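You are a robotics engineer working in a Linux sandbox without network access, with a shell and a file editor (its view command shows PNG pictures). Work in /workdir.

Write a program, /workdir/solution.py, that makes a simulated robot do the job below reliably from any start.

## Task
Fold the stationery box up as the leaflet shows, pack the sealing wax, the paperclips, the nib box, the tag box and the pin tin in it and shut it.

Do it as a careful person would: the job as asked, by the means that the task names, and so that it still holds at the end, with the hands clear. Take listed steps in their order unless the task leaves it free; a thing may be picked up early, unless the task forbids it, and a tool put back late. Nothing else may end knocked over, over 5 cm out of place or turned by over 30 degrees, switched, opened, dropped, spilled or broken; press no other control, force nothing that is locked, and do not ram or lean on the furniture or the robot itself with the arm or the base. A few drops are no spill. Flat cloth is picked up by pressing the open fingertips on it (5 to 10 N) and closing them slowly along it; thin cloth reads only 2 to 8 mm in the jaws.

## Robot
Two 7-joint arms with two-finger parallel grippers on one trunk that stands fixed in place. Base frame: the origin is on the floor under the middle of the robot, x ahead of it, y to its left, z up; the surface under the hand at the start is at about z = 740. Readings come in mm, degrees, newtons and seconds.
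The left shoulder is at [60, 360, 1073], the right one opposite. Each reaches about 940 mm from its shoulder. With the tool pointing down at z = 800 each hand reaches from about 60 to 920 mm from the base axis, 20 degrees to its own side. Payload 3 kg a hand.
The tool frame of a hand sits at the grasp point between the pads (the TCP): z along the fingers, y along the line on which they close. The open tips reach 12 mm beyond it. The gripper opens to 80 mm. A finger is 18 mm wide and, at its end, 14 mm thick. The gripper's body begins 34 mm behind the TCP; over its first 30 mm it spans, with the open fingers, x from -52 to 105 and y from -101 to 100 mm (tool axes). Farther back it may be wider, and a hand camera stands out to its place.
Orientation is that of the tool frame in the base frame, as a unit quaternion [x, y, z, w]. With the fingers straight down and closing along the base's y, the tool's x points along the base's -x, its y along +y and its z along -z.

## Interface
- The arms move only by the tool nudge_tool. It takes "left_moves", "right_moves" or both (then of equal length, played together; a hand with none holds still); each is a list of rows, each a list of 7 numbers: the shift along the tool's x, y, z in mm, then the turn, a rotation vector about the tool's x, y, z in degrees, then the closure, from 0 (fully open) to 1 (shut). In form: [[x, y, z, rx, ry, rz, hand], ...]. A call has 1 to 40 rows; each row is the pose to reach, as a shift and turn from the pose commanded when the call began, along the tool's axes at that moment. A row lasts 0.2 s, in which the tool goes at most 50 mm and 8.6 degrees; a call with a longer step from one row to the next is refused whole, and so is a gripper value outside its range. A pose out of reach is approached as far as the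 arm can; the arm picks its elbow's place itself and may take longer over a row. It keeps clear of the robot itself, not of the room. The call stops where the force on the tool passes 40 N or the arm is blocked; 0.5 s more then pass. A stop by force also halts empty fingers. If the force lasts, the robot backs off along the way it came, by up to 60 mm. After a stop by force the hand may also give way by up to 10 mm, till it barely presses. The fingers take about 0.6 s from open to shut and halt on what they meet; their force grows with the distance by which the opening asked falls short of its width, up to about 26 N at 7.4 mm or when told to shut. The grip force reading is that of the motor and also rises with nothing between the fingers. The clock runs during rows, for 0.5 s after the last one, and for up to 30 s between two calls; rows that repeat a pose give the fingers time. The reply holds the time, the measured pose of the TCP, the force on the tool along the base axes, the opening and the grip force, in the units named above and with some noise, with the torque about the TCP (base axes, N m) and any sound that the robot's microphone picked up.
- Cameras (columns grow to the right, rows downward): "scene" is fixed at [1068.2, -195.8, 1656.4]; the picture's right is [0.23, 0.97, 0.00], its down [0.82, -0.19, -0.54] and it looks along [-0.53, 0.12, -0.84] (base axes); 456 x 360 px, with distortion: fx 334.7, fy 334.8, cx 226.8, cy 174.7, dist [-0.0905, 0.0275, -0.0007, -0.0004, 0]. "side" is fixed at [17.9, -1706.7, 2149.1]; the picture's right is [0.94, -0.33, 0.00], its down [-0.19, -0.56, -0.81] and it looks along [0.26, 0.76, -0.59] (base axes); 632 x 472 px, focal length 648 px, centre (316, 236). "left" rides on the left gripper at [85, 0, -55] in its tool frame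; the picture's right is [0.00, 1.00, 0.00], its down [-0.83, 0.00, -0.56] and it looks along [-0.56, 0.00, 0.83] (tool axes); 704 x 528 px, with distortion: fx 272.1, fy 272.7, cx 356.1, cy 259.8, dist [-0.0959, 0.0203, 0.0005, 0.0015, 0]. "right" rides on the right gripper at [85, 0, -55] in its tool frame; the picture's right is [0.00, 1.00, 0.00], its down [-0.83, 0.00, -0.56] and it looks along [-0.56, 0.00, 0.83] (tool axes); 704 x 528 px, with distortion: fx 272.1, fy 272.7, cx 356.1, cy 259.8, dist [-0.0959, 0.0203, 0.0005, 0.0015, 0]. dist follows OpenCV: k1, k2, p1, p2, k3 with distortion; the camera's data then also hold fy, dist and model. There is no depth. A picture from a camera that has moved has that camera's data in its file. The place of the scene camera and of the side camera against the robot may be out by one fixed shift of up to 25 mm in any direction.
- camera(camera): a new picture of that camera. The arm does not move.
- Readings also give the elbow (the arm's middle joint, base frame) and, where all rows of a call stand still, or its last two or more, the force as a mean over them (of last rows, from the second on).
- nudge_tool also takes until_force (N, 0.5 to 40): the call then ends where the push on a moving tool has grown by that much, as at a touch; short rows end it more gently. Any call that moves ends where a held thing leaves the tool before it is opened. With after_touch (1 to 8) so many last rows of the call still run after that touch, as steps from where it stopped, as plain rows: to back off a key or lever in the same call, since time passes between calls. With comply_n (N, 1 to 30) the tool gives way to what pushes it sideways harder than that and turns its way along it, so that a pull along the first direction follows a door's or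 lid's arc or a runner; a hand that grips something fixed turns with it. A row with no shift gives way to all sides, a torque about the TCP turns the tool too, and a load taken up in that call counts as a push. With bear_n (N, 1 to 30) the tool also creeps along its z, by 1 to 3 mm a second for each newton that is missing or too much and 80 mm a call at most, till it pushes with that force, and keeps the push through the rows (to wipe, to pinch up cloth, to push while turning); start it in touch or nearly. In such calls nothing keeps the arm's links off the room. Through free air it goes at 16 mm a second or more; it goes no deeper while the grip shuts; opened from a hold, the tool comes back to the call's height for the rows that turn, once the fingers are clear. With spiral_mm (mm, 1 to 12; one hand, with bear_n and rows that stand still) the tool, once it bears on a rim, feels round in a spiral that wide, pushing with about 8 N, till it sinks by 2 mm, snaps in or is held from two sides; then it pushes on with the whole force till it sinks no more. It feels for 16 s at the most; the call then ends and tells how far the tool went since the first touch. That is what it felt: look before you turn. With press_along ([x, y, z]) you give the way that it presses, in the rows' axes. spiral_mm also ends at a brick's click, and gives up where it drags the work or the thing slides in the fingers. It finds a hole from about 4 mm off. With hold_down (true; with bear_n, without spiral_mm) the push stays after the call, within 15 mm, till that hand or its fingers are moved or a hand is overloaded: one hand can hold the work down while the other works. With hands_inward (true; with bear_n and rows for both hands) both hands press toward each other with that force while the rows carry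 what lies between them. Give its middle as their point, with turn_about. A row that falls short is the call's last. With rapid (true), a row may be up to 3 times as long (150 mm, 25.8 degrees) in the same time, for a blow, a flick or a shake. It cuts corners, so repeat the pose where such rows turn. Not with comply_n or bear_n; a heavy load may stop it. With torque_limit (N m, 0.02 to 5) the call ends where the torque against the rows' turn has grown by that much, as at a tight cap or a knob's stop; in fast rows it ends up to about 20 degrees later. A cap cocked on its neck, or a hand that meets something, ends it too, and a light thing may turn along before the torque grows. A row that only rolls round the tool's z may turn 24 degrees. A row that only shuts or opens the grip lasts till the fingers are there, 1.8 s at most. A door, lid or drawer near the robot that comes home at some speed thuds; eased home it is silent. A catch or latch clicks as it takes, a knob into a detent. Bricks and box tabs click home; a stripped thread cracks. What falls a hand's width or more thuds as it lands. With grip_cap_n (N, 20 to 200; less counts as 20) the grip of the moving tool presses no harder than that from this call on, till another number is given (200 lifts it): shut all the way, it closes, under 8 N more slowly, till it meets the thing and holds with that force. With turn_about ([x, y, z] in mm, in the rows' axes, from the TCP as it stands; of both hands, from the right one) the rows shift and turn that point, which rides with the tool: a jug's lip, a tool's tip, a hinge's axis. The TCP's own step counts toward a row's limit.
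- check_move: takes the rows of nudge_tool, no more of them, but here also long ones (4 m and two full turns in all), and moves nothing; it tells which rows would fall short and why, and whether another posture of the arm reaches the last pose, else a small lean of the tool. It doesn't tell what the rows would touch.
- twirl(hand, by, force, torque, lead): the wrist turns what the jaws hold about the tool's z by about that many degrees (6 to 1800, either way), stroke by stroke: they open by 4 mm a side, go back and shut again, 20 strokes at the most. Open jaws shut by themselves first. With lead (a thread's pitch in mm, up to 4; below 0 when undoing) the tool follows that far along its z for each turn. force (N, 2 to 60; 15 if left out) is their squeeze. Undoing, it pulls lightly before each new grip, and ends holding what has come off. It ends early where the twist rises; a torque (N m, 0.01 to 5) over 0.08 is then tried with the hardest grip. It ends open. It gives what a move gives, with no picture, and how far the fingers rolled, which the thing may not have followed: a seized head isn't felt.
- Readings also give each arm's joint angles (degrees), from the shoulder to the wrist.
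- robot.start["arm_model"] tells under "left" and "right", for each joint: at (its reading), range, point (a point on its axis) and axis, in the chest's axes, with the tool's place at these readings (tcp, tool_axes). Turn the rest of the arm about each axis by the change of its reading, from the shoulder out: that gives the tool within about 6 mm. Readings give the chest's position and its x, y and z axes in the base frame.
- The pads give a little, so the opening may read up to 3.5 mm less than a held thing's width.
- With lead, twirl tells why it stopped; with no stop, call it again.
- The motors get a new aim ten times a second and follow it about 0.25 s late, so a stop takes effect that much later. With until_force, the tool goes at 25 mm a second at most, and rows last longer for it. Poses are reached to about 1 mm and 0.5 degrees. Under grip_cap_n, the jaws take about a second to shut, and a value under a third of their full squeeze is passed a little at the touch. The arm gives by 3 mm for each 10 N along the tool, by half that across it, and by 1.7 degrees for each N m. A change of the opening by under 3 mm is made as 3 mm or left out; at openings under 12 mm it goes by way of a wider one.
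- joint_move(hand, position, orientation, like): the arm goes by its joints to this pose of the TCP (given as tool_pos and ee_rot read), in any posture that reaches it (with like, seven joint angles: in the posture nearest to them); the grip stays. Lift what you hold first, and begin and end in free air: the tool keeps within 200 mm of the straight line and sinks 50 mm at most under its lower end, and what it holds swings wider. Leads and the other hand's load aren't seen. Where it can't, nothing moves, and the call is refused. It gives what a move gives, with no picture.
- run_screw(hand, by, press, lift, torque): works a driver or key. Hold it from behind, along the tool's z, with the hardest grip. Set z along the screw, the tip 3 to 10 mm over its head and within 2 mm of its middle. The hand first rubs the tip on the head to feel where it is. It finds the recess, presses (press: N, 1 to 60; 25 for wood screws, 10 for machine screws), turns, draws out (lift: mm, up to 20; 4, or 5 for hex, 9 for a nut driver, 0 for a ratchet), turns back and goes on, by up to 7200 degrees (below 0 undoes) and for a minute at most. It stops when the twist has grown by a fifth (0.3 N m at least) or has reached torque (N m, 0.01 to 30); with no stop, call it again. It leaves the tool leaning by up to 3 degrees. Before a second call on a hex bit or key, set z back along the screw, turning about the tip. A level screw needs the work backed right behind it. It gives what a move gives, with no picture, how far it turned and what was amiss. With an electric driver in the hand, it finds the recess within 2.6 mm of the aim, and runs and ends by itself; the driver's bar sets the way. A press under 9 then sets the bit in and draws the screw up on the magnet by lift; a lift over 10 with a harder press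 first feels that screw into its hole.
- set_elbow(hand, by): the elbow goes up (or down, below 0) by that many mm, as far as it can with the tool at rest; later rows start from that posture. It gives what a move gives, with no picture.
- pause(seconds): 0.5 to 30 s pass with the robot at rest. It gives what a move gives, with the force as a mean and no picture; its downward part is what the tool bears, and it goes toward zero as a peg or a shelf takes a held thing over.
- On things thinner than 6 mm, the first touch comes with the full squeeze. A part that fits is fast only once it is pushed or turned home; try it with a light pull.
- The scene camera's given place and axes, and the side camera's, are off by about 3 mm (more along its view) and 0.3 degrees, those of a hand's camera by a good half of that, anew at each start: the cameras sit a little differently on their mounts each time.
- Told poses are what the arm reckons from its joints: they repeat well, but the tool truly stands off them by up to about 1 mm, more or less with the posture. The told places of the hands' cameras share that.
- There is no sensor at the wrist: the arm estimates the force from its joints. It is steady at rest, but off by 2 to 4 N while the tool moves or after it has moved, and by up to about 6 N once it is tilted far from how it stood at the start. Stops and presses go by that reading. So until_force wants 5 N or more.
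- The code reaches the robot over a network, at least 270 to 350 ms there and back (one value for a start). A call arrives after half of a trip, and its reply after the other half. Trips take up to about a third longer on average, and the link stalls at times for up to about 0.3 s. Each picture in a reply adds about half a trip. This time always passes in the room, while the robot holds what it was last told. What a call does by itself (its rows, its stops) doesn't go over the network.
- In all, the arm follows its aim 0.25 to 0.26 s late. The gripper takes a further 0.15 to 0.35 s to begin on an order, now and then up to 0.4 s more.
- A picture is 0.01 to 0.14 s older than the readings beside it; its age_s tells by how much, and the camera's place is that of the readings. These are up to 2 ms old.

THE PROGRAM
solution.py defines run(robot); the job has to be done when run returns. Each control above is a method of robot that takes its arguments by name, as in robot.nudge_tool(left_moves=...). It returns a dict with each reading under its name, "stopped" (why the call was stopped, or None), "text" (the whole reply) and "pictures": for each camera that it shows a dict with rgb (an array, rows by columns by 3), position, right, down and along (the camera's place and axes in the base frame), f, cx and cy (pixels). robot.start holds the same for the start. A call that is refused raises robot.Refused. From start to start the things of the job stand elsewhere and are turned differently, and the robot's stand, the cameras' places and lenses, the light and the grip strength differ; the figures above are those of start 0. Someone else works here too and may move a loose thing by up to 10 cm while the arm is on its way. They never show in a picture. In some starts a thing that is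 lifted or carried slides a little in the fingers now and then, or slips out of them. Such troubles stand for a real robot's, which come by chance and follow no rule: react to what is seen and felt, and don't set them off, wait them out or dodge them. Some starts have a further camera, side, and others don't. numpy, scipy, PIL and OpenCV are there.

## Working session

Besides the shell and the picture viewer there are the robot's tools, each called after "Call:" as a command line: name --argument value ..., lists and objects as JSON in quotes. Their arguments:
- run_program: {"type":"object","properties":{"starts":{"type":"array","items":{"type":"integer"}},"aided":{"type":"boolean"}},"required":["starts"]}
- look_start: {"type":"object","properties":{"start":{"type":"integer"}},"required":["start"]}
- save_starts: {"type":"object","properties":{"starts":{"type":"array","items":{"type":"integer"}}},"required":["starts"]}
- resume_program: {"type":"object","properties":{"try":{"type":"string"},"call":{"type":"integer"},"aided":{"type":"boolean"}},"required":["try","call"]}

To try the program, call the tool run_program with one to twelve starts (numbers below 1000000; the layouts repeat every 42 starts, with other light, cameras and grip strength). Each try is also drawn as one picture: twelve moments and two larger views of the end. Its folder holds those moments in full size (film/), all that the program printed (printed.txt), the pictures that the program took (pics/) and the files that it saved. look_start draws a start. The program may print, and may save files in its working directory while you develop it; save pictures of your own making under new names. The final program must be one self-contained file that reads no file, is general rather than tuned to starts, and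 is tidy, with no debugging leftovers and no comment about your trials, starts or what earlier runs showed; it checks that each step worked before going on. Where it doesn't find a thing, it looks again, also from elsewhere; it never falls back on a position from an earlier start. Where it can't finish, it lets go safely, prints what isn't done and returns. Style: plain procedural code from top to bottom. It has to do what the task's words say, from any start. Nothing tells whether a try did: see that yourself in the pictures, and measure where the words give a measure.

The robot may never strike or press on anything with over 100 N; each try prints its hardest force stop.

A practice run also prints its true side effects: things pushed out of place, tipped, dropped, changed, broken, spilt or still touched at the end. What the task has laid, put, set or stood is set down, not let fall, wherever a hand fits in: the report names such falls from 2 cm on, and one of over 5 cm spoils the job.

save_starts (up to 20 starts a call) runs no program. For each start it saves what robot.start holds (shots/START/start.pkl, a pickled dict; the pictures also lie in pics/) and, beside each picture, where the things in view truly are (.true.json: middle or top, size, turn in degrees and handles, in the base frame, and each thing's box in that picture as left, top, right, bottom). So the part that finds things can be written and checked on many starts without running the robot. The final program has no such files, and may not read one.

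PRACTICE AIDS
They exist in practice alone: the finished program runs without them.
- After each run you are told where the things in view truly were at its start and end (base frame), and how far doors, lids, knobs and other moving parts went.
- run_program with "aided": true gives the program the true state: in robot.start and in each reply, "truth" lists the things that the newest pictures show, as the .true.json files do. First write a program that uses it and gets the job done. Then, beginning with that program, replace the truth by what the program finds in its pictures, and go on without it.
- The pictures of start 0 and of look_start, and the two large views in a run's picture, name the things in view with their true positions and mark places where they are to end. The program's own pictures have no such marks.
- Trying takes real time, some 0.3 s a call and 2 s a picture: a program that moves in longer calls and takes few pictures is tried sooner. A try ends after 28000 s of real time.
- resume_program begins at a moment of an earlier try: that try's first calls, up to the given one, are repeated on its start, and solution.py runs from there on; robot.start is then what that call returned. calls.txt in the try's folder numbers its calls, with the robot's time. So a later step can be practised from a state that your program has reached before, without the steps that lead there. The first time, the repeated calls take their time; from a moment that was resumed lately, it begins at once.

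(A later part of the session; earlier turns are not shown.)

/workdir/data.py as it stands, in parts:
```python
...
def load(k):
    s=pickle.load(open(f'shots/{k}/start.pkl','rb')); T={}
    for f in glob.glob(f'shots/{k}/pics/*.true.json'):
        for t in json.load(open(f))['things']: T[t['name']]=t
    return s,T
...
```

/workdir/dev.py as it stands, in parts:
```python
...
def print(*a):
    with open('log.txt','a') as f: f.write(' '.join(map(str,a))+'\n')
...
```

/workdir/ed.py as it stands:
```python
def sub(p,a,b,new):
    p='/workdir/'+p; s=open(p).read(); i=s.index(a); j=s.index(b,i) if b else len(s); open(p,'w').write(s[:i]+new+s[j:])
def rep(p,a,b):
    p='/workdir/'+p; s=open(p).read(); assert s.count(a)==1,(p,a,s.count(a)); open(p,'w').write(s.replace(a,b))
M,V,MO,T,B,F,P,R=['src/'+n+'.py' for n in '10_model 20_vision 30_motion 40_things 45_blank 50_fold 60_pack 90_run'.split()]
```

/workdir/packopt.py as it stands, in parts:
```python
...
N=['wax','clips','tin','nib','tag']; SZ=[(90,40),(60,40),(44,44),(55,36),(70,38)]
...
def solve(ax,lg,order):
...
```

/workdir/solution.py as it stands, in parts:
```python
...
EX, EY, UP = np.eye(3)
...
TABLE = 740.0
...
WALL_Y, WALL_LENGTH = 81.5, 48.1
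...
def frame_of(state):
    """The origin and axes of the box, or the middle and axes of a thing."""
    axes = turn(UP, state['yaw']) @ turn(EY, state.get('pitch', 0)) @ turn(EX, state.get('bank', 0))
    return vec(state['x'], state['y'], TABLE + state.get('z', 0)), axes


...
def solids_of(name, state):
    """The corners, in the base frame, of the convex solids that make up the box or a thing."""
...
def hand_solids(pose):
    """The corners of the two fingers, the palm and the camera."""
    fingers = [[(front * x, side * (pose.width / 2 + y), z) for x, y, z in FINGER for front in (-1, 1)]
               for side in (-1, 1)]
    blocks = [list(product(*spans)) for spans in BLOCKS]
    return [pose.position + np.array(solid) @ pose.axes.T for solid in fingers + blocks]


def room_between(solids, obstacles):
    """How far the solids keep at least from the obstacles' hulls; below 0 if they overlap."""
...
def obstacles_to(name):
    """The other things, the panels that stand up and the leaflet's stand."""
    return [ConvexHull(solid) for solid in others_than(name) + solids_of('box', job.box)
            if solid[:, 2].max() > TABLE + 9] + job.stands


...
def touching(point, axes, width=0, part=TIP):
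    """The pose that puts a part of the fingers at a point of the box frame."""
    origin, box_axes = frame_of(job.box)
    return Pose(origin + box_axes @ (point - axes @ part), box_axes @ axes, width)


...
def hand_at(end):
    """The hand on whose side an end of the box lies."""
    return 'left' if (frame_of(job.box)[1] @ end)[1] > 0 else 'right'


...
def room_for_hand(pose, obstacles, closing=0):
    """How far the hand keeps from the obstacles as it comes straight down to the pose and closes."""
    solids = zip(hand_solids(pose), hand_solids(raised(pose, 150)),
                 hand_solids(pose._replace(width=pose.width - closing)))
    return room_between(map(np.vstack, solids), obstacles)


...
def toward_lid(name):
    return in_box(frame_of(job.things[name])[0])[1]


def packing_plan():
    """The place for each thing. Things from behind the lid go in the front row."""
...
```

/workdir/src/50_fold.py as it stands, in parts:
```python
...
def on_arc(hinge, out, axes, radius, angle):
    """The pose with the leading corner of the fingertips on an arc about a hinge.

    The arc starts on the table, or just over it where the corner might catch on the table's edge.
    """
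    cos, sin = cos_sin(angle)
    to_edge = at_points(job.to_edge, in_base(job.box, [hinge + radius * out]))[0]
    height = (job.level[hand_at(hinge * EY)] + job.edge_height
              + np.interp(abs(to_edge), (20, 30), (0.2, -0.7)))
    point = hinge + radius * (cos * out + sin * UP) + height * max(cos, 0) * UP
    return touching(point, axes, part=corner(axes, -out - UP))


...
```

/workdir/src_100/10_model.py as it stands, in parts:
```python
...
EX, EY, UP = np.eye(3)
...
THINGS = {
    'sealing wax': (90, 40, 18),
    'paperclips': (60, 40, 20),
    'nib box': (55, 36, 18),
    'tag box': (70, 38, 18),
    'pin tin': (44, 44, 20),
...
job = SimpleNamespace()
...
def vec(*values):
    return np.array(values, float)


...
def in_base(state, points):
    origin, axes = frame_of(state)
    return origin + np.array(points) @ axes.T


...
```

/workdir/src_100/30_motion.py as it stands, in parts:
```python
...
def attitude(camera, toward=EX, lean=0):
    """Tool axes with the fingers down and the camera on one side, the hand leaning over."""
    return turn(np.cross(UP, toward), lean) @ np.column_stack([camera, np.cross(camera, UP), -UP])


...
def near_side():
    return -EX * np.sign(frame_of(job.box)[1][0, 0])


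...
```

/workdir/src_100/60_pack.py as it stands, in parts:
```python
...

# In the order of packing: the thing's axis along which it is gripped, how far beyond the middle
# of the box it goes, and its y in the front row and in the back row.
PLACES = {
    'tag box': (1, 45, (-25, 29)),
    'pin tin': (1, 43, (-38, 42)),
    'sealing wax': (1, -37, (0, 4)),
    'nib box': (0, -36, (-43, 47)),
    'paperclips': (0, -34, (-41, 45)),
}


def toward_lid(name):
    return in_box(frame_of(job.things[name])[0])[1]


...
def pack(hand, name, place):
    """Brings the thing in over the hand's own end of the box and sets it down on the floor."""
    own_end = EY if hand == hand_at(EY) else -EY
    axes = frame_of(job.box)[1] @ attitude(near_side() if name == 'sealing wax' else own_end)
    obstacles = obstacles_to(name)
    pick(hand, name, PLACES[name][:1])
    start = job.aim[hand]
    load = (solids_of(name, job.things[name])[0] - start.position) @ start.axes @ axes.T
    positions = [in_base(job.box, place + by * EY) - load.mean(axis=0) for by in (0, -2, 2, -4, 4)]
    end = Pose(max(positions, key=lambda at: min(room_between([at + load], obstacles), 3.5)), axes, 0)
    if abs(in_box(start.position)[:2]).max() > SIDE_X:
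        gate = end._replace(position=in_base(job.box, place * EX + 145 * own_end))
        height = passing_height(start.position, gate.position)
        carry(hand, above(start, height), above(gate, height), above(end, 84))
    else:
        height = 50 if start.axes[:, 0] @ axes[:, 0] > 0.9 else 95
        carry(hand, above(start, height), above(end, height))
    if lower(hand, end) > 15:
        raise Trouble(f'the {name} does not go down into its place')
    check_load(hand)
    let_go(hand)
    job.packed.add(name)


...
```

```bash
cd /workdir; cat packopt.py; cat src/10_model.py
```

```text
import numpy as np,itertools,sys,time
from scipy.optimize import linprog
N=['wax','clips','tin','nib','tag']; SZ=[(90,40),(60,40),(44,44),(55,36),(70,38)]
from scipy.optimize import milp,LinearConstraint,Bounds
def solve(ax,lg,order):
    # ax: closing axis 0/1, lg: grip across long side
    half=[];fing=[]
    for i in range(5):
        g,o=(SZ[i] if lg[i] else SZ[i][::-1]); h=[0,0];h[ax[i]]=g/2;h[1-ax[i]]=o/2;half.append(h)
        f=[9,9];f[ax[i]]=g/2+20;fing.append(f)
    pairs=[(i,j,half[i],half[j]) for i in range(5) for j in range(i)]+[(order[a],order[b],fing[order[a]],half[order[b]]) for a in range(5) for b in range(a)]
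    n=11+4*len(pairs);A=[];lo=[]
    def row(d,l):
        r=np.zeros(n)
        for k,v in d: r[k]+=v
        A.append(r);lo.append(l)
    for p,(i,j,a,b) in enumerate(pairs):
        for k,(c,s) in enumerate(((0,1),(0,-1),(1,1),(1,-1))): row([(2*i+c,s),(2*j+c,-s),(10,-1),(11+4*p+k,-300)],a[c]+b[c]-300)
        row([(11+4*p+k,1) for k in range(4)],1)
    lb=np.zeros(n);ub=np.ones(n);lb[10]=1;ub[10]=20
    for i in range(5):
        lb[2*i]=-83+half[i][0];ub[2*i]=83-half[i][0];lb[2*i+1]=-61+half[i][1];ub[2*i+1]=65-half[i][1]
        c=ax[i];e=half[i][c]+27
        row([(2*i+c,1),(10,-1)],(-95,-73.4)[c]+e);row([(2*i+c,-1),(10,-1)],-(95,76.7)[c]+e)
        if c==1: ub[2*i+1]=min(ub[2*i+1],22)
    cc=np.zeros(n);cc[10]=-1
    r=milp(cc,constraints=LinearConstraint(np.array(A),lo,np.inf),bounds=Bounds(lb,ub),integrality=np.arange(n)>10)
    return (r.x[10],r.x[:10].reshape(5,2)) if r.x is not None else (-1,None)
rng=np.random.default_rng(int(sys.argv[1]));t=time.time();res={};cur=None;cv=-1
while time.time()-t<150:
    if cur is None or rng.random()<.1: c=(tuple(rng.integers(0,2,5)),(0,rng.integers(2),0,rng.integers(2),0),tuple(rng.permutation(5)))
    else:
        a,l,o=map(list,cur);k=rng.integers(3)
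        if k==0: a[rng.integers(5)]^=1
        elif k==1: l[rng.choice([1,3])]^=1
        else: i,j=rng.choice(5,2);o[i],o[j]=o[j],o[i]
        c=(tuple(a),tuple(l),tuple(o))
    if c not in res: res[c]=solve(*c)
    v=res[c][0]
    if v>0 and v>cv-rng.exponential(.7): cur,cv=c,v
print(len(res))
seen=set()
for c,(v,x) in sorted(res.items(),key=lambda k:-k[1][0]):
    if v<0 or c[:2] in seen or len(seen)>4: continue
    seen.add(c[:2]);print(round(v,1),[(N[i],'XY'[c[0][i]]+'sl'[c[1][i]],*x[i].round(1).tolist()) for i in c[2]])
"""Folds the stationery box, packs the five things in it and shuts it.

The hand cameras find the table, the blank and the things. Things that lie in
the way are put aside and the blank is slid square in front of the robot. One
hand then holds the card while the other folds it. Card springs back, so each
crease is bent further than it is to stand. After every step both cameras
measure the box again, and a step that did not take is repeated.

Box frame: the origin is on the table under the middle of the box's floor, y
runs toward the lid and z up. Lengths are in mm, angles in degrees.
"""
from collections import namedtuple
from contextlib import suppress
from functools import partial
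from itertools import product
from types import SimpleNamespace

import cv2
import numpy as np
from scipy import ndimage
from scipy.spatial import ConvexHull
from scipy.spatial.transform import Rotation

EX, EY, UP = np.eye(3)
SIDE_OF = {'left': 1, 'right': -1}
TABLE = 740.0
CARD = 2.8

# Hinge lines and panel lengths of the flat blank.
SIDE_X, SIDE_LENGTH = 96.5, 48.5
EAR_Y = 78.1
WALL_Y, WALL_LENGTH = 81.5, 48.1
ROLL_WIDTH = 6.7
LID_LENGTH = 153.2
WING_X, WING_LENGTH = 92.0, 40.0
FLAP_Y, FLAP_LENGTH = 282.7, 40.3

# name: parent, a point of the hinge, the way out from the hinge, outline.
# Names that end in + or - are the mirrored panels at positive and negative x.
PANELS = {
    'floor': (None, (0, 0), (0, 1), [(96.5, -81.5), (96.5, 81.5)]),
    'front': ('floor', (0, -81.5), (0, -1), [(97, -81.5), (97, -129.7)]),
    'roll': ('front', (0, -129.7), (0, -1), [(95, -129.7), (95, -136.4)]),
    'inner': ('roll', (0, -136.4), (0, -1), [(94, -136.4), (91, -182.5)]),
    'back': ('floor', (0, 81.5), (0, 1), [(97, 81.5), (97, 129.5)]),
    'lid': ('back', (0, 129.5), (0, 1), [(92, 129.5), (92, 282.7)]),
    'flap': ('lid', (0, 282.7), (0, 1), [(87, 282.7), (75.5, 323)]),
    'side+': ('floor', (96.5, 0), (1, 0),
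              [(96.5, -78.1), (145, -78.1), (145, 78.1), (96.5, 78.1)]),
    'front ear+': ('side+', (0, -78.1), (0, -1),
                   [(99, -78.1), (143, -78.1), (143, -119), (133, -138), (100, -138)]),
    'back ear+': ('side+', (0, 78.1), (0, 1),
                  [(99, 78.1), (143, 78.1), (143, 115), (133, 134), (100, 134)]),
    'tab+': ('inner', (0, -182.5), (0, -1),
             [(35, -182.5), (71, -182.5), (70, -185.5), (36, -185.5)]),
    'wing+': ('lid', (92, 0), (1, 0),
              [(92, 136), (101, 139), (110, 146), (120, 158), (132, 180), (132, 261), (92, 276)]),
}

# name: length, width, height.
THINGS = {
    'sealing wax': (90, 40, 18),
    'paperclips': (60, 40, 20),
    'nib box': (55, 36, 18),
    'tag box': (70, 38, 18),
    'pin tin': (44, 44, 20),
}

# The hand in its own axes: a finger's corners from its pad, and the spans of palm and camera.
FINGER = ((9, 0, 12), (9, 14, 12), (10.5, 23, -17), (10.5, 26, -36), (10.5, 0, -36))
BLOCKS = (((-21, 21), (-101, 101), (-36, -60)), ((-52, 105), (-30, 30), (-49, -80)))

Pose = namedtuple('Pose', 'position axes width')
Grip = namedtuple('Grip', 'score room size pose')

job = SimpleNamespace()


class Trouble(Exception):
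    """A step did not go as it should."""


class Slip(Trouble):
    """A move ended because the fingers lost their hold."""


# ---------------------------------------------------------------- geometry

def vec(*values):
    return np.array(values, float)


def unit(v):
    return v / np.linalg.norm(v)


def cos_sin(angle):
    return np.cos(np.radians(angle)), np.sin(np.radians(angle))


def turn(axis, angle):
    return cv2.Rodrigues(np.radians(angle) * np.array(axis, float))[0]


def panel_name(kind, out):
    return kind + ('+' if out[0] > 0 else '-')


def all_panels():
    """The panels of the whole blank: name, parent, hinge point, hinge axis, corners."""
    panels = []
    for name, (parent, hinge, out, outline) in PANELS.items():
        paired = name.endswith('+')
        if not paired:
            outline = outline + [(-x, y) for x, y in outline]
        for sign, mark in ((1, '+'), (-1, '-'))[:1 + paired]:
            corners = np.array([(sign * x, y, z) for x, y in outline for z in (0, CARD)])
            panels.append((name.replace('+', mark), parent and parent.replace('+', mark),
                           vec(sign * hinge[0], hinge[1], CARD / 2),
                           np.cross(vec(sign * out[0], out[1], 0), UP), corners))
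    return panels


BLANK = all_panels()


def frame_of(state):
    """The origin and axes of the box, or the middle and axes of a thing."""
    axes = turn(UP, state['yaw']) @ turn(EY, state.get('pitch', 0)) @ turn(EX, state.get('bank', 0))
    return vec(state['x'], state['y'], TABLE + state.get('z', 0)), axes


def in_base(state, points):
    origin, axes = frame_of(state)
    return origin + np.array(points) @ axes.T


def in_box(points):
    origin, axes = frame_of(job.box)
    return (points - origin) @ axes


def solids_of(name, state):
    """The corners, in the base frame, of the convex solids that make up the box or a thing."""
    if name in THINGS:
        if name == 'pin tin':
            outline = [cos_sin(angle) for angle in range(0, 360, 15)]
        else:
            outline = [(1, 1), (1, -1), (-1, -1), (-1, 1)]
        return [in_base(state, [vec(x, y, z) * THINGS[name] / 2 for x, y in outline for z in (-1, 1)])]
    frames, solids = {None: frame_of(state)}, []
    for panel, parent, hinge, axis, corners in BLANK:
        origin, axes = frames[parent]
        folded = axes @ turn(axis, state.get(panel, 0))
        frames[panel] = origin + (axes - folded) @ hinge, folded
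        solids.append(frames[panel][0] + corners @ folded.T)
    return solids


def hand_solids(pose):
    """The corners of the two fingers, the palm and the camera."""
    fingers = [[(front * x, side * (pose.width / 2 + y), z) for x, y, z in FINGER for front in (-1, 1)]
               for side in (-1, 1)]
    blocks = [list(product(*spans)) for spans in BLOCKS]
    return [pose.position + np.array(solid) @ pose.axes.T for solid in fingers + blocks]


def room_between(solids, obstacles):
    """How far the solids keep at least from the obstacles' hulls; below 0 if they overlap."""
    def beyond(one, another):
        planes = another.equations
        return (one.points @ planes[:, :3].T + planes[:, 3]).min(axis=0).max()

    return min(max(beyond(hull, obstacle), beyond(obstacle, hull))
               for hull in map(ConvexHull, solids) for obstacle in obstacles)
```

```bash
cd /workdir; sed -n '1,/return (r.x\[10\]/p' packopt.py > /tmp/po.py; cat >> /tmp/po.py <<'EOF'
res={}
for ax in itertools.product((0,1),repeat=5):
  for l1,l3 in itertools.product((0,1),repeat=2):
    c=(ax,(0,l1,0,l3,0),(0,1,3,4,2)); res[c]=solve(*c)
for c,(v,x) in sorted(res.items(),key=lambda k:-k[1][0])[:6]:
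    if x is not None: print(round(v,1),[(N[i],'XY'[c[0][i]]+'sl'[c[1][i]],*x[i].round(1).tolist()) for i in c[2]])
print('current',solve((1,0,0,0,0),(0,1,0,1,0),(4,2,0,3,1)))
EOF
timeout 500 python3 /tmp/po.py
```

```text
5.0 [('wax', 'Ys', 37.0, 4.0), ('clips', 'Xl', 22.0, -41.0), ('nib', 'Xl', 33.5, 47.0), ('tag', 'Ys', -48.0, -22.4), ('tin', 'Xs', -41.0, 43.0)]
3.0 [('wax', 'Ys', 38.0, 6.0), ('clips', 'Xl', 35.0, -41.0), ('nib', 'Xl', 37.5, 47.0), ('tag', 'Xs', -46.0, -26.0), ('tin', 'Xs', -40.0, 43.0)]
1.0 [('wax', 'Ys', 38.0, 4.0), ('clips', 'Xl', 37.0, 45.0), ('nib', 'Xs', -49.0, -33.5), ('tag', 'Xs', -48.0, 30.0), ('tin', 'Xs', 45.0, -39.0)]
1.0 [('wax', 'Ys', 38.0, 4.0), ('clips', 'Xl', 37.0, 45.0), ('nib', 'Ys', -55.5, -27.4), ('tag', 'Xs', -48.0, 30.0), ('tin', 'Xs', 45.0, -39.0)]
1.0 [('wax', 'Ys', -38.0, 4.0), ('clips', 'Xl', 16.0, 45.0), ('nib', 'Yl', 65.0, 11.5), ('tag', 'Xs', 27.0, -26.0), ('tin', 'Xs', -45.0, -39.0)]
current (np.float64(5.0), array([[-38. ,  -0. ],
       [-33. ,  45. ],
       [ 39. , -39. ],
       [-35.5, -43. ],
       [ 41. ,  30. ]]))
```

```bash
cd /workdir; cp -r src src_106
cat > /tmp/e2.py <<'EOF'
import sys; sys.path.insert(0,'/workdir')
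from ed import *
rep(F,"(0.2, -0.7)","(0.5, -0.7)")
sub(P,"# In the order of packing","def toward_lid",'''# In the order of packing: the thing's axis along which it is gripped, how far beyond the middle
# of the box it goes, and its y in the front row and in the back row.
PLACES = {
    'sealing wax': (1, -38, (0, 4)),
    'paperclips': (0, -35, (-41, 45)),
    'nib box': (0, -36, (-43, 47)),
    'tag box': (1, 48, (-9, 11)),
    'pin tin': (1, 43, (-38, 42)),
}


''')
rep(P,"attitude(near_side() if name == 'sealing wax' else own_end)","attitude(near_side() if THINGS[name][0] > 65 else own_end)")
rep(P,"    positions = [in_base(job.box, place + by * EY) - load.mean(axis=0) for by in (0, -2, 2, -4, 4)]\n",
"    positions = [in_base(job.box, place + vec(x, y, 0)) - load.mean(axis=0)\n                 for x, y in product((0, -2, 2), (0, -2, 2, -4, 4))]\n")
EOF
python3 /tmp/e2.py; ./build.py; sed -n '/^def obstacles_to/,/^def /p;/^def others_than/,/^def /p' src/*.py; grep -h "pack>lower" runs/106_start{229,241,126}/log.txt | cut -c1-120 | head -40
```

```text
def others_than(name):
    return [solids_of(neighbour, state)[0] for neighbour, state in job.things.items()
            if neighbour != name]


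def obstacles_to(name):
def obstacles_to(name):
    """The other things, the panels that stand up and the leaflet's stand."""
    return [ConvexHull(solid) for solid in others_than(name) + solids_of('box', job.box)
            if solid[:, 2].max() > TABLE + 9] + job.stands


def thing_evidence(view, name, point):
  364 864s pack>lower |l [-45.9 28.7 12.2] F[ 0 -1  0] w36 | 
  365 865s pack>lower |l [-45.7 29.1 7.3] F[1 0 2] w36 | 
  399 943s pack>lower |r [-42.9 -38.1 13.2] F[ 0 -1 -1] w43 | 
  400 945s pack>lower |r [-43.2 -38.1 8.3] F[-1  1 -1] w43 | 
  418 988s pack>lower |r [36.9 4.5 11.7] F[0 1 0] w39 | 
  419 989s pack>lower |r [36.9 4.5 6.9] F[1 0 1] w39 | 
  437 1030s pack>lower |l [36.2 46.0 11.7] F[-1 -1  0] w53 | 577.8 68.2 180.0
  438 1031s pack>lower |l [35.5 46.1 7.4] F[0 0 3] w53 | 
  456 1077s pack>lower |r [34.1 -41.1 12.9] F[0 1 0] w58 | 
  457 1078s pack>lower |r [34.1 -41.0 8.7] F[0 0 0] w58 | 
  617 1286s pack>lower |l [44.6 -25.2 12.4] F[0 0 0] w37 | 
  618 1288s pack>lower |l [45.2 -25.3 7.5] F[ 0 -1  1] w37 | 
  636 1329s pack>lower |r [42.8 41.9 13.2] F[ 2  1 -1] w43 | 
  637 1330s pack>lower |r [43.0 42.1 8.0] F[ 1  0 -1] w43 | 
  655 1371s pack>lower |r [-68.5 0.0 11.6] F[ 1 -2 -1] w39 | 
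  656 1373s pack>lower |r [-68.1 0.0 7.2] F[ 1 -1 -1] w39 | 
  674 1416s pack>lower |l [-35.8 -42.8 11.1] F[-1  0  0] w54 | 
  675 1418s pack>lower |l [-35.3 -42.9 7.5] F[-1  0  2] w54 | 
  693 1459s pack>lower |r [-34.2 47.3 13.4] F[1 1 0] w59 | 
  694 1460s pack>lower |r [-33.8 47.5 8.7] F[ 1  0 -1] w59 | 
  364 811s pack>lower |l [44.8 -25.1 12.8] F[-1  1  1] w35 | 
  365 812s pack>lower |l [45.1 -25.1 7.9] F[-1  0  1] w35 | 
  383 852s pack>lower |r [44.1 42.2 13.2] F[1 1 2] w42 | 
  384 854s pack>lower |r [44.1 42.4 8.3] F[1 2 2] w42 | 
  402 895s pack>lower |r [-37.5 0.2 11.7] F[1 1 0] w39 | 
  403 897s pack>lower |r [-37.0 0.2 7.0] F[0 1 2] w39 | 
  421 937s pack>lower |l [-35.7 -43.2 12.2] F[-1  0  1] w53 | 
  422 938s pack>lower |l [-35.6 -42.9 7.4] F[0 0 0] w53 | 
  440 979s pack>lower |r [-33.5 44.4 12.9] F[1 1 0] w58 | 
  441 981s pack>lower |r [-33.4 44.2 7.7] F[0 2 1] w58 | 
```

```bash
cd /workdir; cat > /tmp/e3.py <<'EOF'
import sys; sys.path.insert(0,'/workdir')
from ed import *
rep(P,"    axes = frame_of(job.box)[1] @ attitude(near_side() if THINGS[name][0] > 65 else own_end)\n",
"    camera = near_side() if name in ('sealing wax', 'tag box') else own_end\n    axes = frame_of(job.box)[1] @ attitude(camera)\n")
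EOF
python3 /tmp/e3.py; ./build.py; cat > /tmp/tc.py <<'EOF'
import sys; sys.path.insert(0,'/workdir')
from solution import *
from builtins import print
for yaw in (0,180):
  for back in (42,50):
    job.box=dict(x=570,y=-70 if yaw==0 else 70,yaw=yaw,front=90,roll=80,inner=99,back=back,lid=7,flap=78,**{k+s:v for s in '+-' for k,v in (('side',90),('front ear',90),('back ear',90),('wing',91))})
    job.stands=[]
    job.things={n:dict(x=500+60*i,y=400 if n in('nib box','tag box') else -400,yaw=0,z=THINGS[n][2]/2) for i,n in enumerate(THINGS)}
    plan=packing_plan(); o=[]
    for n,place in plan.items():
        hand=hand_at((toward_lid(n)-WALL_Y)*EY); own=EY if hand==hand_at(EY) else -EY
        cam=near_side() if n in('sealing wax','tag box') else own
        w=THINGS[n][PLACES[n][0]]
        pose=touching(place-5*UP,attitude(cam),w+7)
        job.things[n]=dict(zip('xyz',in_base(job.box,place)-TABLE*UP),yaw=yaw)
        ob=obstacles_to(n)
        o.append(f"{n} {hand[0]} {place[:2]} hand {room_for_hand(pose,ob):.1f} fingers {room_between(hand_solids(pose)[:2],ob):.1f} thing {room_between(solids_of(n,job.things[n]),ob):.1f}")
    print(yaw,back,*o,sep='\n  ')
EOF
cd /tmp && python3 tc.py
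```

```text
0
  42
  sealing wax r [-38.0 0.0] hand 2.7 fingers 24.3 thing 12.1
  paperclips r [-35.0 45.0] hand 1.5 fingers 1.5 thing 5.0
  nib box l [-36.0 -43.0] hand 2.8 fingers 2.8 thing 5.0
  tag box l [48.0 -9.0] hand 2.7 fingers 16.4 thing 6.0
  pin tin r [43.0 42.0] hand 1.5 fingers 1.5 thing 10.0
0
  50
  sealing wax r [-38.0 0.0] hand 2.7 fingers 24.3 thing 12.1
  paperclips r [-35.0 45.0] hand 1.5 fingers 1.5 thing 5.0
  nib box l [-36.0 -43.0] hand 2.8 fingers 2.8 thing 5.0
  tag box l [48.0 -9.0] hand 2.7 fingers 16.4 thing 6.0
  pin tin r [43.0 42.0] hand 1.5 fingers 1.5 thing 10.0
180
  42
  sealing wax r [38.0 4.0] hand 2.7 fingers 24.0 thing 12.1
  paperclips r [35.0 -41.0] hand 1.5 fingers 1.5 thing 5.0
  nib box l [36.0 47.0] hand 2.8 fingers 2.8 thing 5.0
  tag box l [-48.0 11.0] hand 2.7 fingers 18.1 thing 6.0
  pin tin r [-43.0 -38.0] hand 1.5 fingers 1.5 thing 8.0
180
  50
  sealing wax r [38.0 4.0] hand 2.7 fingers 24.0 thing 12.1
  paperclips r [35.0 -41.0] hand 1.5 fingers 1.5 thing 5.0
  nib box l [36.0 47.0] hand 2.8 fingers 2.8 thing 5.0
  tag box l [-48.0 11.0] hand 2.7 fingers 18.1 thing 6.0
  pin tin r [-43.0 -38.0] hand 1.5 fingers 1.5 thing 8.0
```

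```bash
cd /workdir; sed -i "s/'paperclips': (0, -35,/'paperclips': (0, -34,/" src/60_pack.py; ./build.py; cd /tmp && python3 tc.py | head -7
```

```text
0
  42
  sealing wax r [-38.0 0.0] hand 2.7 fingers 24.3 thing 12.1
  paperclips r [-34.0 45.0] hand 2.5 fingers 2.5 thing 5.0
  nib box l [-36.0 -43.0] hand 2.8 fingers 2.8 thing 5.0
  tag box l [48.0 -9.0] hand 2.7 fingers 16.4 thing 6.0
  pin tin r [43.0 42.0] hand 1.5 fingers 1.5 thing 10.0
```

Call:
run_program --starts '[237,247,250,271,273,275,278,280,283,286,289,292]' --aided true

```text
start 237: the program ran to its end; ended at 1315 s after 577 calls; force stops 0; side effects: none; picture: runs/107_start237/film.png
truly, at the start (base frame, mm): stationery box middle [626.0, 100.0, 741.0], turned 15.0 degrees; sealing wax middle [694.0, -182.0, 749.0], turned -9.0 degrees; stationery box inside top [626.0, 102.0, 743.0], turned 15.0 degrees; paperclips middle [813.0, -211.0, 750.0], turned 41.0 degrees; nib box middle [529.0, 474.0, 749.0], turned 44.0 degrees; tag box middle [802.0, 449.0, 749.0], turned -159.0 degrees; pin tin middle [641.0, -337.0, 750.0], turned -80.0 degrees; stationery box inner wall middle [668.0, -54.0, 741.0], turned to 0.0 degrees (shut 90.0, open 0.0); stationery box wall top middle [661.0, -28.0, 741.0], turned to -0.0 degrees (shut 90.0, open 0.0); stationery box lid middle [573.0, 300.0, 741.0], turned to 0.0 degrees (shut 90.0, open 0.0); stationery box lid flap middle [548.0, 392.0, 741.0], turned to 0.0 degrees (shut 90.0, open 0.0); stationery box front wall middle [654.0, -2.0, 741.0], turned to -0.0 degrees (shut 90.0, open 0.0); stationery box left front ear middle [538.0, -35.0, 741.0], turned to -0.0 degrees (shut 90.0, open 0.0); stationery box right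 lid wing middle [679.0, 331.0, 741.0], turned to 0.0 degrees (shut 90.0, open 0.0); stationery box left lid wing middle [466.0, 274.0, 741.0], turned to 0.0 degrees (shut 90.0, open 0.0); stationery box back wall middle [599.0, 203.0, 741.0], turned to -0.0 degrees (shut 90.0, open 0.0)
truly, at the end (base frame, mm): stationery box middle [605.0, -78.0, 741.0], turned 6.0 degrees; sealing wax middle [567.0, -82.0, 752.0], turned 6.0 degrees; stationery box inside top [604.0, -77.0, 743.0], turned 6.0 degrees; paperclips middle [565.0, -35.0, 753.0], turned 6.0 degrees; nib box middle [572.0, -124.0, 752.0], turned 6.0 degrees; tag box middle [653.0, -82.0, 752.0], turned -174.0 degrees; pin tin middle [643.0, -31.0, 753.0], turned -37.0 degrees; stationery box wall top middle [613.0, -156.0, 790.0], turned to 80.0 degrees (shut 90.0, open 0.0); stationery box left front ear middle [546.0, -164.0, 766.0], turned to 89.6 degrees (shut 90.0, open 0.0); stationery box lid flap middle [612.0, -148.0, 775.0], turned to 88.4 degrees (shut 90.0, open 0.0); stationery box front wall middle [614.0, -160.0, 766.0], turned to 89.5 degrees (shut 90.0, open 0.0); stationery box inner wall middle [613.0, -153.0, 767.0], turned to 99.0 degrees (shut 90.0, open 0.0); stationery box lid middle [604.0, -71.0, 792.0], turned to 90.9 degrees (shut 90.0, open 0.0); stationery box left lid wing middle [513.0, -85.0, 774.0], turned to 89.4 degrees (shut 90.0, open 0.0); stationery box left side middle [509.0, -89.0, 766.0], turned to 89.8 degrees (shut 90.0, open 0.0); stationery box right front ear middle [680.0, -149.0, 766.0], turned to 89.6 degrees (shut 90.0, open 0.0)
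truly, parts that move: stationery box inner wall turns from 90 (shut) to 0 (open) degrees: 0 at the start, -0.4 to 111.8 on the way, 99 at the end; stationery box wall top turns from 90 (shut) to 0 (open) degrees: -0 at the start, -0.1 to 98.4 on the way, 80 at the end; stationery box lid turns from 90 (shut) to 0 (open) degrees: 0 at the start, 0 to 92 on the way, 90.9 at the end; stationery box lid flap turns from 90 (shut) to 0 (open) degrees: 0 at the start, 0 to 137.8 on the way, 88.4 at the end; stationery box front wall turns from 90 (shut) to 0 (open) degrees: -0 at the start, -0 to 90.5 on the way, 89.5 at the end; stationery box left front ear turns from 90 (shut) to 0 (open) degrees: -0 at the start, -26.7 to 150.3 on the way, 89.6 at the end; stationery box right lid wing turns from 90 (shut) to 0 (open) degrees: 0 at the start, 0 to 161.4 on the way, 95 at the end; stationery box left lid wing turns from 90 (shut) to 0 (open) degrees: 0 at the start, 0 to 159.5 on the way, 89.4 at the end

start 247: the program ran to its end; ended at 1063 s after 470 calls; force stops 1, the hardest at 40 N; side effects: none; picture: runs/107_start247/film.png
truly, at the start (base frame, mm): stationery box middle [561.0, -123.0, 741.0], turned -26.0 degrees; sealing wax middle [688.0, -367.0, 749.0], turned 177.0 degrees; stationery box inside top [562.0, -121.0, 743.0], turned -26.0 degrees; paperclips middle [410.0, -337.0, 750.0], turned -85.0 degrees; nib box middle [494.0, 419.0, 749.0], turned 42.0 degrees; tag box middle [557.0, 291.0, 749.0], turned 175.0 degrees; pin tin middle [471.0, -436.0, 750.0], turned -160.0 degrees; stationery box lid flap middle [695.0, 148.0, 741.0], turned to 0.0 degrees (shut 90.0, open 0.0); stationery box left lid wing middle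 [555.0, 114.0, 741.0], turned to 0.0 degrees (shut 90.0, open 0.0); stationery box inner wall middle [490.0, -266.0, 741.0], turned to 0.0 degrees (shut 90.0, open 0.0); stationery box right front ear middle [621.0, -273.0, 741.0], turned to -0.0 degrees (shut 90.0, open 0.0); stationery box lid middle [652.0, 62.0, 741.0], turned to 0.0 degrees (shut 90.0, open 0.0); stationery box wall top middle [502.0, -242.0, 741.0], turned to -0.0 degrees (shut 90.0, open 0.0); stationery box front wall middle [514.0, -218.0, 741.0], turned to -0.0 degrees (shut 90.0, open 0.0); stationery box left back ear middle [500.0, 25.0, 741.0], turned to 0.0 degrees (shut 90.0, open 0.0); stationery box back wall middle [608.0, -28.0, 741.0], turned to -0.0 degrees (shut 90.0, open 0.0)
truly, at the end (base frame, mm): stationery box middle [582.0, -73.0, 741.0], turned -3.0 degrees; sealing wax middle [543.0, -72.0, 752.0], turned 177.0 degrees; stationery box inside top [582.0, -71.0, 743.0], turned -3.0 degrees; paperclips middle [550.0, -27.0, 753.0], turned -3.0 degrees; nib box middle [543.0, -113.0, 752.0], turned -3.0 degrees; tag box middle [628.0, -83.0, 752.0], turned 176.0 degrees; pin tin middle [626.0, -33.0, 753.0], turned -113.0 degrees; stationery box wall top middle [578.0, -151.0, 790.0], turned to 79.6 degrees (shut 90.0, open 0.0); stationery box lid flap middle [578.0, -143.0, 771.0], turned to 87.5 degrees (shut 90.0, open 0.0); stationery box front wall middle [578.0, -155.0, 766.0], turned to 89.5 degrees (shut 90.0, open 0.0); stationery box inner wall middle [578.0, -148.0, 767.0], turned to 99.4 degrees (shut 90.0, open 0.0); stationery box left front ear middle [510.0, -148.0, 766.0], turned to 89.6 degrees (shut 90.0, open 0.0); stationery box right front ear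 middle [645.0, -155.0, 766.0], turned to 89.6 degrees (shut 90.0, open 0.0); stationery box lid middle [582.0, -66.0, 790.0], turned to 92.1 degrees (shut 90.0, open 0.0); stationery box left lid wing middle [490.0, -65.0, 772.0], turned to 89.7 degrees (shut 90.0, open 0.0); stationery box left side middle [485.0, -68.0, 766.0], turned to 89.8 degrees (shut 90.0, open 0.0)
truly, parts that move: stationery box lid flap turns from 90 (shut) to 0 (open) degrees: 0 at the start, 0 to 136.1 on the way, 87.5 at the end; stationery box left lid wing turns from 90 (shut) to 0 (open) degrees: 0 at the start, 0 to 159.8 on the way, 89.7 at the end; stationery box inner wall turns from 90 (shut) to 0 (open) degrees: 0 at the start, 0 to 113.8 on the way, 99.4 at the end; stationery box right front ear turns from 90 (shut) to 0 (open) degrees: -0 at the start, -39.7 to 150.2 on the way, 89.6 at the end; stationery box lid turns from 90 (shut) to 0 (open) degrees: 0 at the start, 0 to 92.1 on the way, 92.1 at the end; stationery box wall top turns from 90 (shut) to 0 (open) degrees: -0 at the start, -0.1 to 97.1 on the way, 79.6 at the end; stationery box front wall turns from 90 (shut) to 0 (open) degrees: -0 at the start, -0 to 90.5 on the way, 89.5 at the end; stationery box left back ear turns from 90 (shut) to 0 (open) degrees: 0 at the start, -30.2 to 144 on the way, 85.5 at the end

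start 250: the program ran to its end; ended at 1179 s after 511 calls; force stops 0; side effects: none; picture: runs/107_start250/film.png
truly, at the start (base frame, mm): stationery box middle [678.0, -5.0, 741.0], turned 33.0 degrees; sealing wax middle [658.0, -252.0, 749.0], turned 104.0 degrees; stationery box inside top [677.0, -4.0, 743.0], turned 33.0 degrees; paperclips middle [755.0, -266.0, 750.0], turned 157.0 degrees; nib box middle [626.0, 412.0, 749.0], turned -143.0 degrees; tag box middle [717.0, 535.0, 749.0], turned -70.0 degrees; pin tin middle [898.0, -131.0, 750.0], turned -55.0 degrees; stationery box left front ear middle [636.0, -161.0, 741.0], turned to -0.0 degrees (shut 90.0, open 0.0); stationery box left side middle [577.0, -72.0, 741.0], turned to 0.0 degrees (shut 90.0, open 0.0); stationery box inner wall middle [766.0, -139.0, 741.0], turned to -0.0 degrees (shut 90.0, open 0.0); stationery box wall top middle [751.0, -116.0, 741.0], turned to -0.0 degrees (shut 90.0, open 0.0); stationery box front wall middle [736.0, -94.0, 741.0], turned to -0.0 degrees (shut 90.0, open 0.0); stationery box lid flap middle [511.0, 247.0, 741.0], turned to 0.0 degrees (shut 90.0, open 0.0); stationery box lid middle [564.0, 167.0, 741.0], turned to -0.0 degrees (shut 90.0, open 0.0); stationery box right lid wing middle [655.0, 230.0, 741.0], turned to 0.0 degrees (shut 90.0, open 0.0); stationery box left back ear middle [519.0, 16.0, 741.0], turned to 0.0 degrees (shut 90.0, open 0.0)
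truly, at the end (base frame, mm): stationery box middle [637.0, -69.0, 741.0], turned 3.0 degrees; sealing wax middle [601.0, -72.0, 752.0], turned 3.0 degrees; stationery box inside top [637.0, -67.0, 743.0], turned 3.0 degrees; paperclips middle [600.0, -25.0, 753.0], turned -178.0 degrees; nib box middle [604.0, -116.0, 752.0], turned -177.0 degrees; tag box middle [685.0, -75.0, 752.0], turned 3.0 degrees; pin tin middle [677.0, -23.0, 753.0], turned -2.0 degrees; stationery box wall top middle [642.0, -147.0, 790.0], turned to 80.2 degrees (shut 90.0, open 0.0); stationery box left front ear middle [575.0, -151.0, 766.0], turned to 89.6 degrees (shut 90.0, open 0.0); stationery box lid flap middle [642.0, -139.0, 776.0], turned to 88.6 degrees (shut 90.0, open 0.0); stationery box front wall middle [642.0, -151.0, 766.0], turned to 89.5 degrees (shut 90.0, open 0.0); stationery box inner wall middle [642.0, -144.0, 767.0], turned to 98.8 degrees (shut 90.0, open 0.0); stationery box left lid wing middle [545.0, -71.0, 774.0], turned to 89.9 degrees (shut 90.0, open 0.0); stationery box left side middle [541.0, -75.0, 766.0], turned to 89.9 degrees (shut 90.0, open 0.0); stationery box lid middle [637.0, -62.0, 792.0], turned to 90.6 degrees (shut 90.0, open 0.0); stationery box right front ear middle [709.0, -143.0, 766.0], turned to 89.6 degrees (shut 90.0, open 0.0)
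truly, parts that move: stationery box left front ear turns from 90 (shut) to 0 (open) degrees: -0 at the start, -25.8 to 149.5 on the way, 89.6 at the end; stationery box left side turns from 90 (shut) to 0 (open) degrees: 0 at the start, 0 to 147.2 on the way, 89.9 at the end; stationery box inner wall turns from 90 (shut) to 0 (open) degrees: -0 at the start, -0.5 to 109.1 on the way, 98.8 at the end; stationery box wall top turns from 90 (shut) to 0 (open) degrees: -0 at the start, -0.1 to 97.5 on the way, 80.2 at the end; stationery box front wall turns from 90 (shut) to 0 (open) degrees: -0 at the start, -0 to 90.5 on the way, 89.5 at the end; stationery box lid flap turns from 90 (shut) to 0 (open) degrees: 0 at the start, 0 to 136.8 on the way, 88.6 at the end; stationery box lid turns from 90 (shut) to 0 (open) degrees: -0 at the start, -0 to 91.9 on the way, 90.6 at the end; stationery box right lid wing turns from 90 (shut) to 0 (open) degrees: 0 at the start, 0 to 157.8 on the way, 92.8 at the end

start 271: the program ran to its end; ended at 1110 s after 480 calls; force stops 0; side effects: none; picture: runs/107_start271/film.png
truly, at the start (base frame, mm): stationery box middle [538.0, 103.0, 741.0], turned -148.0 degrees; sealing wax middle [459.0, -236.0, 749.0], turned 155.0 degrees; stationery box inside top [539.0, 102.0, 743.0], turned -148.0 degrees; paperclips middle [653.0, -477.0, 750.0], turned -116.0 degrees; nib box middle [564.0, 382.0, 749.0], turned -99.0 degrees; tag box middle [438.0, 386.0, 749.0], turned -154.0 degrees; pin tin middle [454.0, -364.0, 750.0], turned 80.0 degrees; stationery box front wall middle [482.0, 193.0, 741.0], turned to -0.0 degrees (shut 90.0, open 0.0); stationery box wall top middle [468.0, 216.0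, 741.0], turned to -0.0 degrees (shut 90.0, open 0.0); stationery box inner wall middle [453.0, 239.0, 741.0], turned to 0.0 degrees (shut 90.0, open 0.0); stationery box left front ear middle [583.0, 259.0, 741.0], turned to -0.0 degrees (shut 90.0, open 0.0); stationery box left side middle [641.0, 168.0, 741.0], turned to 0.0 degrees (shut 90.0, open 0.0); stationery box lid flap middle [699.0, -152.0, 741.0], turned to 0.0 degrees (shut 90.0, open 0.0); stationery box right front ear middle [379.0, 130.0, 741.0], turned to -0.0 degrees (shut 90.0, open 0.0); stationery box right side middle [436.0, 39.0, 741.0], turned to 0.0 degrees (shut 90.0, open 0.0); stationery box right lid wing middle [556.0, -133.0, 741.0], turned to 0.0 degrees (shut 90.0, open 0.0)
truly, at the end (base frame, mm): stationery box middle [579.0, 67.0, 741.0], turned -179.0 degrees; sealing wax middle [541.0, 62.0, 752.0], turned -179.0 degrees; stationery box inside top [579.0, 65.0, 743.0], turned -179.0 degrees; paperclips middle [544.0, 106.0, 753.0], turned 1.0 degrees; nib box middle [543.0, 22.0, 752.0], turned -180.0 degrees; tag box middle [627.0, 57.0, 752.0], turned -179.0 degrees; pin tin middle [623.0, 105.0, 753.0], turned 130.0 degrees; stationery box wall top middle [578.0, 145.0, 790.0], turned to 80.7 degrees (shut 90.0, open 0.0); stationery box lid flap middle [578.0, 137.0, 773.0], turned to 87.9 degrees (shut 90.0, open 0.0); stationery box front wall middle [578.0, 148.0, 766.0], turned to 89.5 degrees (shut 90.0, open 0.0); stationery box inner wall middle [578.0, 141.0, 767.0], turned to 98.4 degrees (shut 90.0, open 0.0); stationery box left front ear middle [646.0, 146.0, 766.0], turned to 89.6 degrees (shut 90.0, open 0.0); stationery box lid middle [580.0, 59.0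, 791.0], turned to 91.5 degrees (shut 90.0, open 0.0); stationery box right lid wing middle [488.0, 61.0, 773.0], turned to 90.1 degrees (shut 90.0, open 0.0); stationery box right side middle [483.0, 65.0, 766.0], turned to 90.2 degrees (shut 90.0, open 0.0); stationery box left lid wing middle [670.0, 64.0, 773.0], turned to 93.7 degrees (shut 90.0, open 0.0)
truly, parts that move: stationery box front wall turns from 90 (shut) to 0 (open) degrees: -0 at the start, -0 to 90.5 on the way, 89.5 at the end; stationery box wall top turns from 90 (shut) to 0 (open) degrees: -0 at the start, -0.1 to 98 on the way, 80.7 at the end; stationery box inner wall turns from 90 (shut) to 0 (open) degrees: 0 at the start, 0 to 109.3 on the way, 98.4 at the end; stationery box left front ear turns from 90 (shut) to 0 (open) degrees: -0 at the start, -39.4 to 148.1 on the way, 89.6 at the end; stationery box left side turns from 90 (shut) to 0 (open) degrees: 0 at the start, 0 to 149.7 on the way, 88.8 at the end; stationery box lid flap turns from 90 (shut) to 0 (open) degrees: 0 at the start, 0 to 135.2 on the way, 87.9 at the end; stationery box right front ear turns from 90 (shut) to 0 (open) degrees: -0 at the start, -25.7 to 145.7 on the way, 89.6 at the end; stationery box right side turns from 90 (shut) to 0 (open) degrees: 0 at the start, 0 to 147.3 on the way, 90.2 at the end

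start 273: the program ran to its end; ended at 1091 s after 474 calls; force stops 0; side effects: none; picture: runs/107_start273/film.png
truly, at the start (base frame, mm): stationery box middle [689.0, -12.0, 741.0], turned 15.0 degrees; sealing wax middle [527.0, -239.0, 749.0], turned 146.0 degrees; stationery box inside top [689.0, -11.0, 743.0], turned 15.0 degrees; paperclips middle [719.0, -330.0, 750.0], turned 23.0 degrees; nib box middle [784.0, 446.0, 749.0], turned 112.0 degrees; tag box middle [537.0, 356.0, 749.0], turned -26.0 degrees; pin tin middle [583.0, -374.0, 750.0], turned -87.0 degrees; stationery box lid middle [637.0, 187.0, 741.0], turned to 0.0 degrees (shut 90.0, open 0.0); stationery box lid flap middle [612.0, 280.0, 741.0], turned to 0.0 degrees (shut 90.0, open 0.0); stationery box right lid wing middle [743.0, 218.0, 741.0], turned to 0.0 degrees (shut 90.0, open 0.0); stationery box left lid wing middle [529.0, 162.0, 741.0], turned to 0.0 degrees (shut 90.0, open 0.0); stationery box back wall middle [662.0, 90.0, 741.0], turned to -0.0 degrees (shut 90.0, open 0.0); stationery box right back ear middle [779.0, 120.0, 741.0], turned to 0.0 degrees (shut 90.0, open 0.0); stationery box left back ear middle [546.0, 59.0, 741.0], turned to 0.0 degrees (shut 90.0, open 0.0); stationery box left front ear middle [600.0, -147.0, 741.0], turned to -0.0 degrees (shut 90.0, open 0.0); leaflet middle [941.0, 136.0, 873.0], turned -83.0 degrees
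truly, at the end (base frame, mm): stationery box middle [609.0, -72.0, 741.0], turned -1.0 degrees; sealing wax middle [572.0, -73.0, 752.0], turned 178.0 degrees; stationery box inside top [610.0, -70.0, 743.0], turned -1.0 degrees; paperclips middle [576.0, -25.0, 753.0], turned 0.0 degrees; nib box middle [572.0, -113.0, 752.0], turned -1.0 degrees; tag box middle [657.0, -81.0, 752.0], turned -1.0 degrees; pin tin middle [654.0, -29.0, 753.0], turned -37.0 degrees; stationery box wall top middle [609.0, -151.0, 790.0], turned to 80.0 degrees (shut 90.0, open 0.0); stationery box left front ear middle [541.0, -150.0, 766.0], turned to 89.6 degrees (shut 90.0, open 0.0); stationery box lid flap middle [609.0, -142.0, 772.0], turned to 87.7 degrees (shut 90.0, open 0.0); stationery box front wall middle [609.0, -154.0, 766.0], turned to 89.5 degrees (shut 90.0, open 0.0); stationery box inner wall middle [609.0, -147.0, 767.0], turned to 99.1 degrees (shut 90.0, open 0.0); stationery box lid middle [610.0, -65.0, 791.0], turned to 91.8 degrees (shut 90.0, open 0.0); stationery box left lid wing middle [518.0, -67.0, 772.0], turned to 89.9 degrees (shut 90.0, open 0.0); stationery box right front ear middle [676.0, -151.0, 766.0], turned to 89.6 degrees (shut 90.0, open 0.0); stationery box left side middle [513.0, -71.0, 766.0], turned to 89.8 degrees (shut 90.0, open 0.0)
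truly, parts that move: stationery box lid turns from 90 (shut) to 0 (open) degrees: 0 at the start, -1.3 to 92.3 on the way, 91.8 at the end; stationery box lid flap turns from 90 (shut) to 0 (open) degrees: 0 at the start, 0 to 138.1 on the way, 87.7 at the end; stationery box right lid wing turns from 90 (shut) to 0 (open) degrees: 0 at the start, 0 to 158 on the way, 92.7 at the end; stationery box left lid wing turns from 90 (shut) to 0 (open) degrees: 0 at the start, 0 to 159.7 on the way, 89.9 at the end; stationery box back wall turns from 90 (shut) to 0 (open) degrees: -0 at the start, -0.1 to 90.2 on the way, 87.3 at the end; stationery box right back ear turns from 90 (shut) to 0 (open) degrees: 0 at the start, -42 to 150.1 on the way, 88.1 at the end; stationery box left back ear turns from 90 (shut) to 0 (open) degrees: 0 at the start, -27.9 to 144.1 on the way, 85.8 at the end; stationery box left front ear turns from 90 (shut) to 0 (open) degrees: -0 at the start, -24.6 to 146.9 on the way, 89.6 at the end

start 275: the program ran to its end; ended at 1170 s after 520 calls; force stops 0; side effects: none; picture: runs/107_start275/film.png
truly, at the start (base frame, mm): stationery box middle [579.0, 39.0, 741.0], turned 52.0 degrees; sealing wax middle [591.0, -209.0, 749.0], turned -142.0 degrees; stationery box inside top [577.0, 40.0, 743.0], turned 52.0 degrees; paperclips middle [744.0, -204.0, 750.0], turned 159.0 degrees; nib box middle [425.0, 371.0, 749.0], turned -15.0 degrees; tag box middle [655.0, 451.0, 749.0], turned -156.0 degrees; pin tin middle [784.0, -289.0, 750.0], turned -58.0 degrees; stationery box left front ear middle [589.0, -122.0, 741.0], turned to -0.0 degrees (shut 90.0, open 0.0); stationery box right lid wing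 middle [482.0, 255.0, 741.0], turned to 0.0 degrees (shut 90.0, open 0.0); stationery box left side middle [504.0, -56.0, 741.0], turned to 0.0 degrees (shut 90.0, open 0.0); stationery box right back ear middle [570.0, 199.0, 741.0], turned to 0.0 degrees (shut 90.0, open 0.0); stationery box lid middle [416.0, 166.0, 741.0], turned to -0.0 degrees (shut 90.0, open 0.0); stationery box front wall middle [662.0, -26.0, 741.0], turned to -0.0 degrees (shut 90.0, open 0.0); stationery box wall top middle [684.0, -43.0, 741.0], turned to -0.0 degrees (shut 90.0, open 0.0); stationery box inner wall middle [705.0, -59.0, 741.0], turned to -0.0 degrees (shut 90.0, open 0.0); stationery box lid flap middle [341.0, 225.0, 741.0], turned to 0.0 degrees (shut 90.0, open 0.0)
truly, at the end (base frame, mm): stationery box middle [581.0, -71.0, 741.0], turned 1.0 degrees; sealing wax middle [542.0, -73.0, 752.0], turned -179.0 degrees; stationery box inside top [581.0, -69.0, 743.0], turned 1.0 degrees; paperclips middle [547.0, -27.0, 753.0], turned -179.0 degrees; nib box middle [545.0, -116.0, 752.0], turned 1.0 degrees; tag box middle [628.0, -78.0, 752.0], turned -179.0 degrees; pin tin middle [624.0, -29.0, 753.0], turned -7.0 degrees; stationery box wall top middle [583.0, -150.0, 790.0], turned to 80.1 degrees (shut 90.0, open 0.0); stationery box left front ear middle [515.0, -151.0, 766.0], turned to 89.6 degrees (shut 90.0, open 0.0); stationery box lid flap middle [583.0, -141.0, 771.0], turned to 87.5 degrees (shut 90.0, open 0.0); stationery box front wall middle [583.0, -153.0, 766.0], turned to 89.5 degrees (shut 90.0, open 0.0); stationery box inner wall middle [583.0, -146.0, 767.0], turned to 98.9 degrees (shut 90.0, open 0.0); stationery box lid middle [581.0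, -64.0, 790.0], turned to 92.1 degrees (shut 90.0, open 0.0); stationery box right front ear middle [650.0, -148.0, 766.0], turned to 89.6 degrees (shut 90.0, open 0.0); stationery box left lid wing middle [489.0, -69.0, 772.0], turned to 89.6 degrees (shut 90.0, open 0.0); stationery box left side middle [485.0, -73.0, 766.0], turned to 89.8 degrees (shut 90.0, open 0.0)
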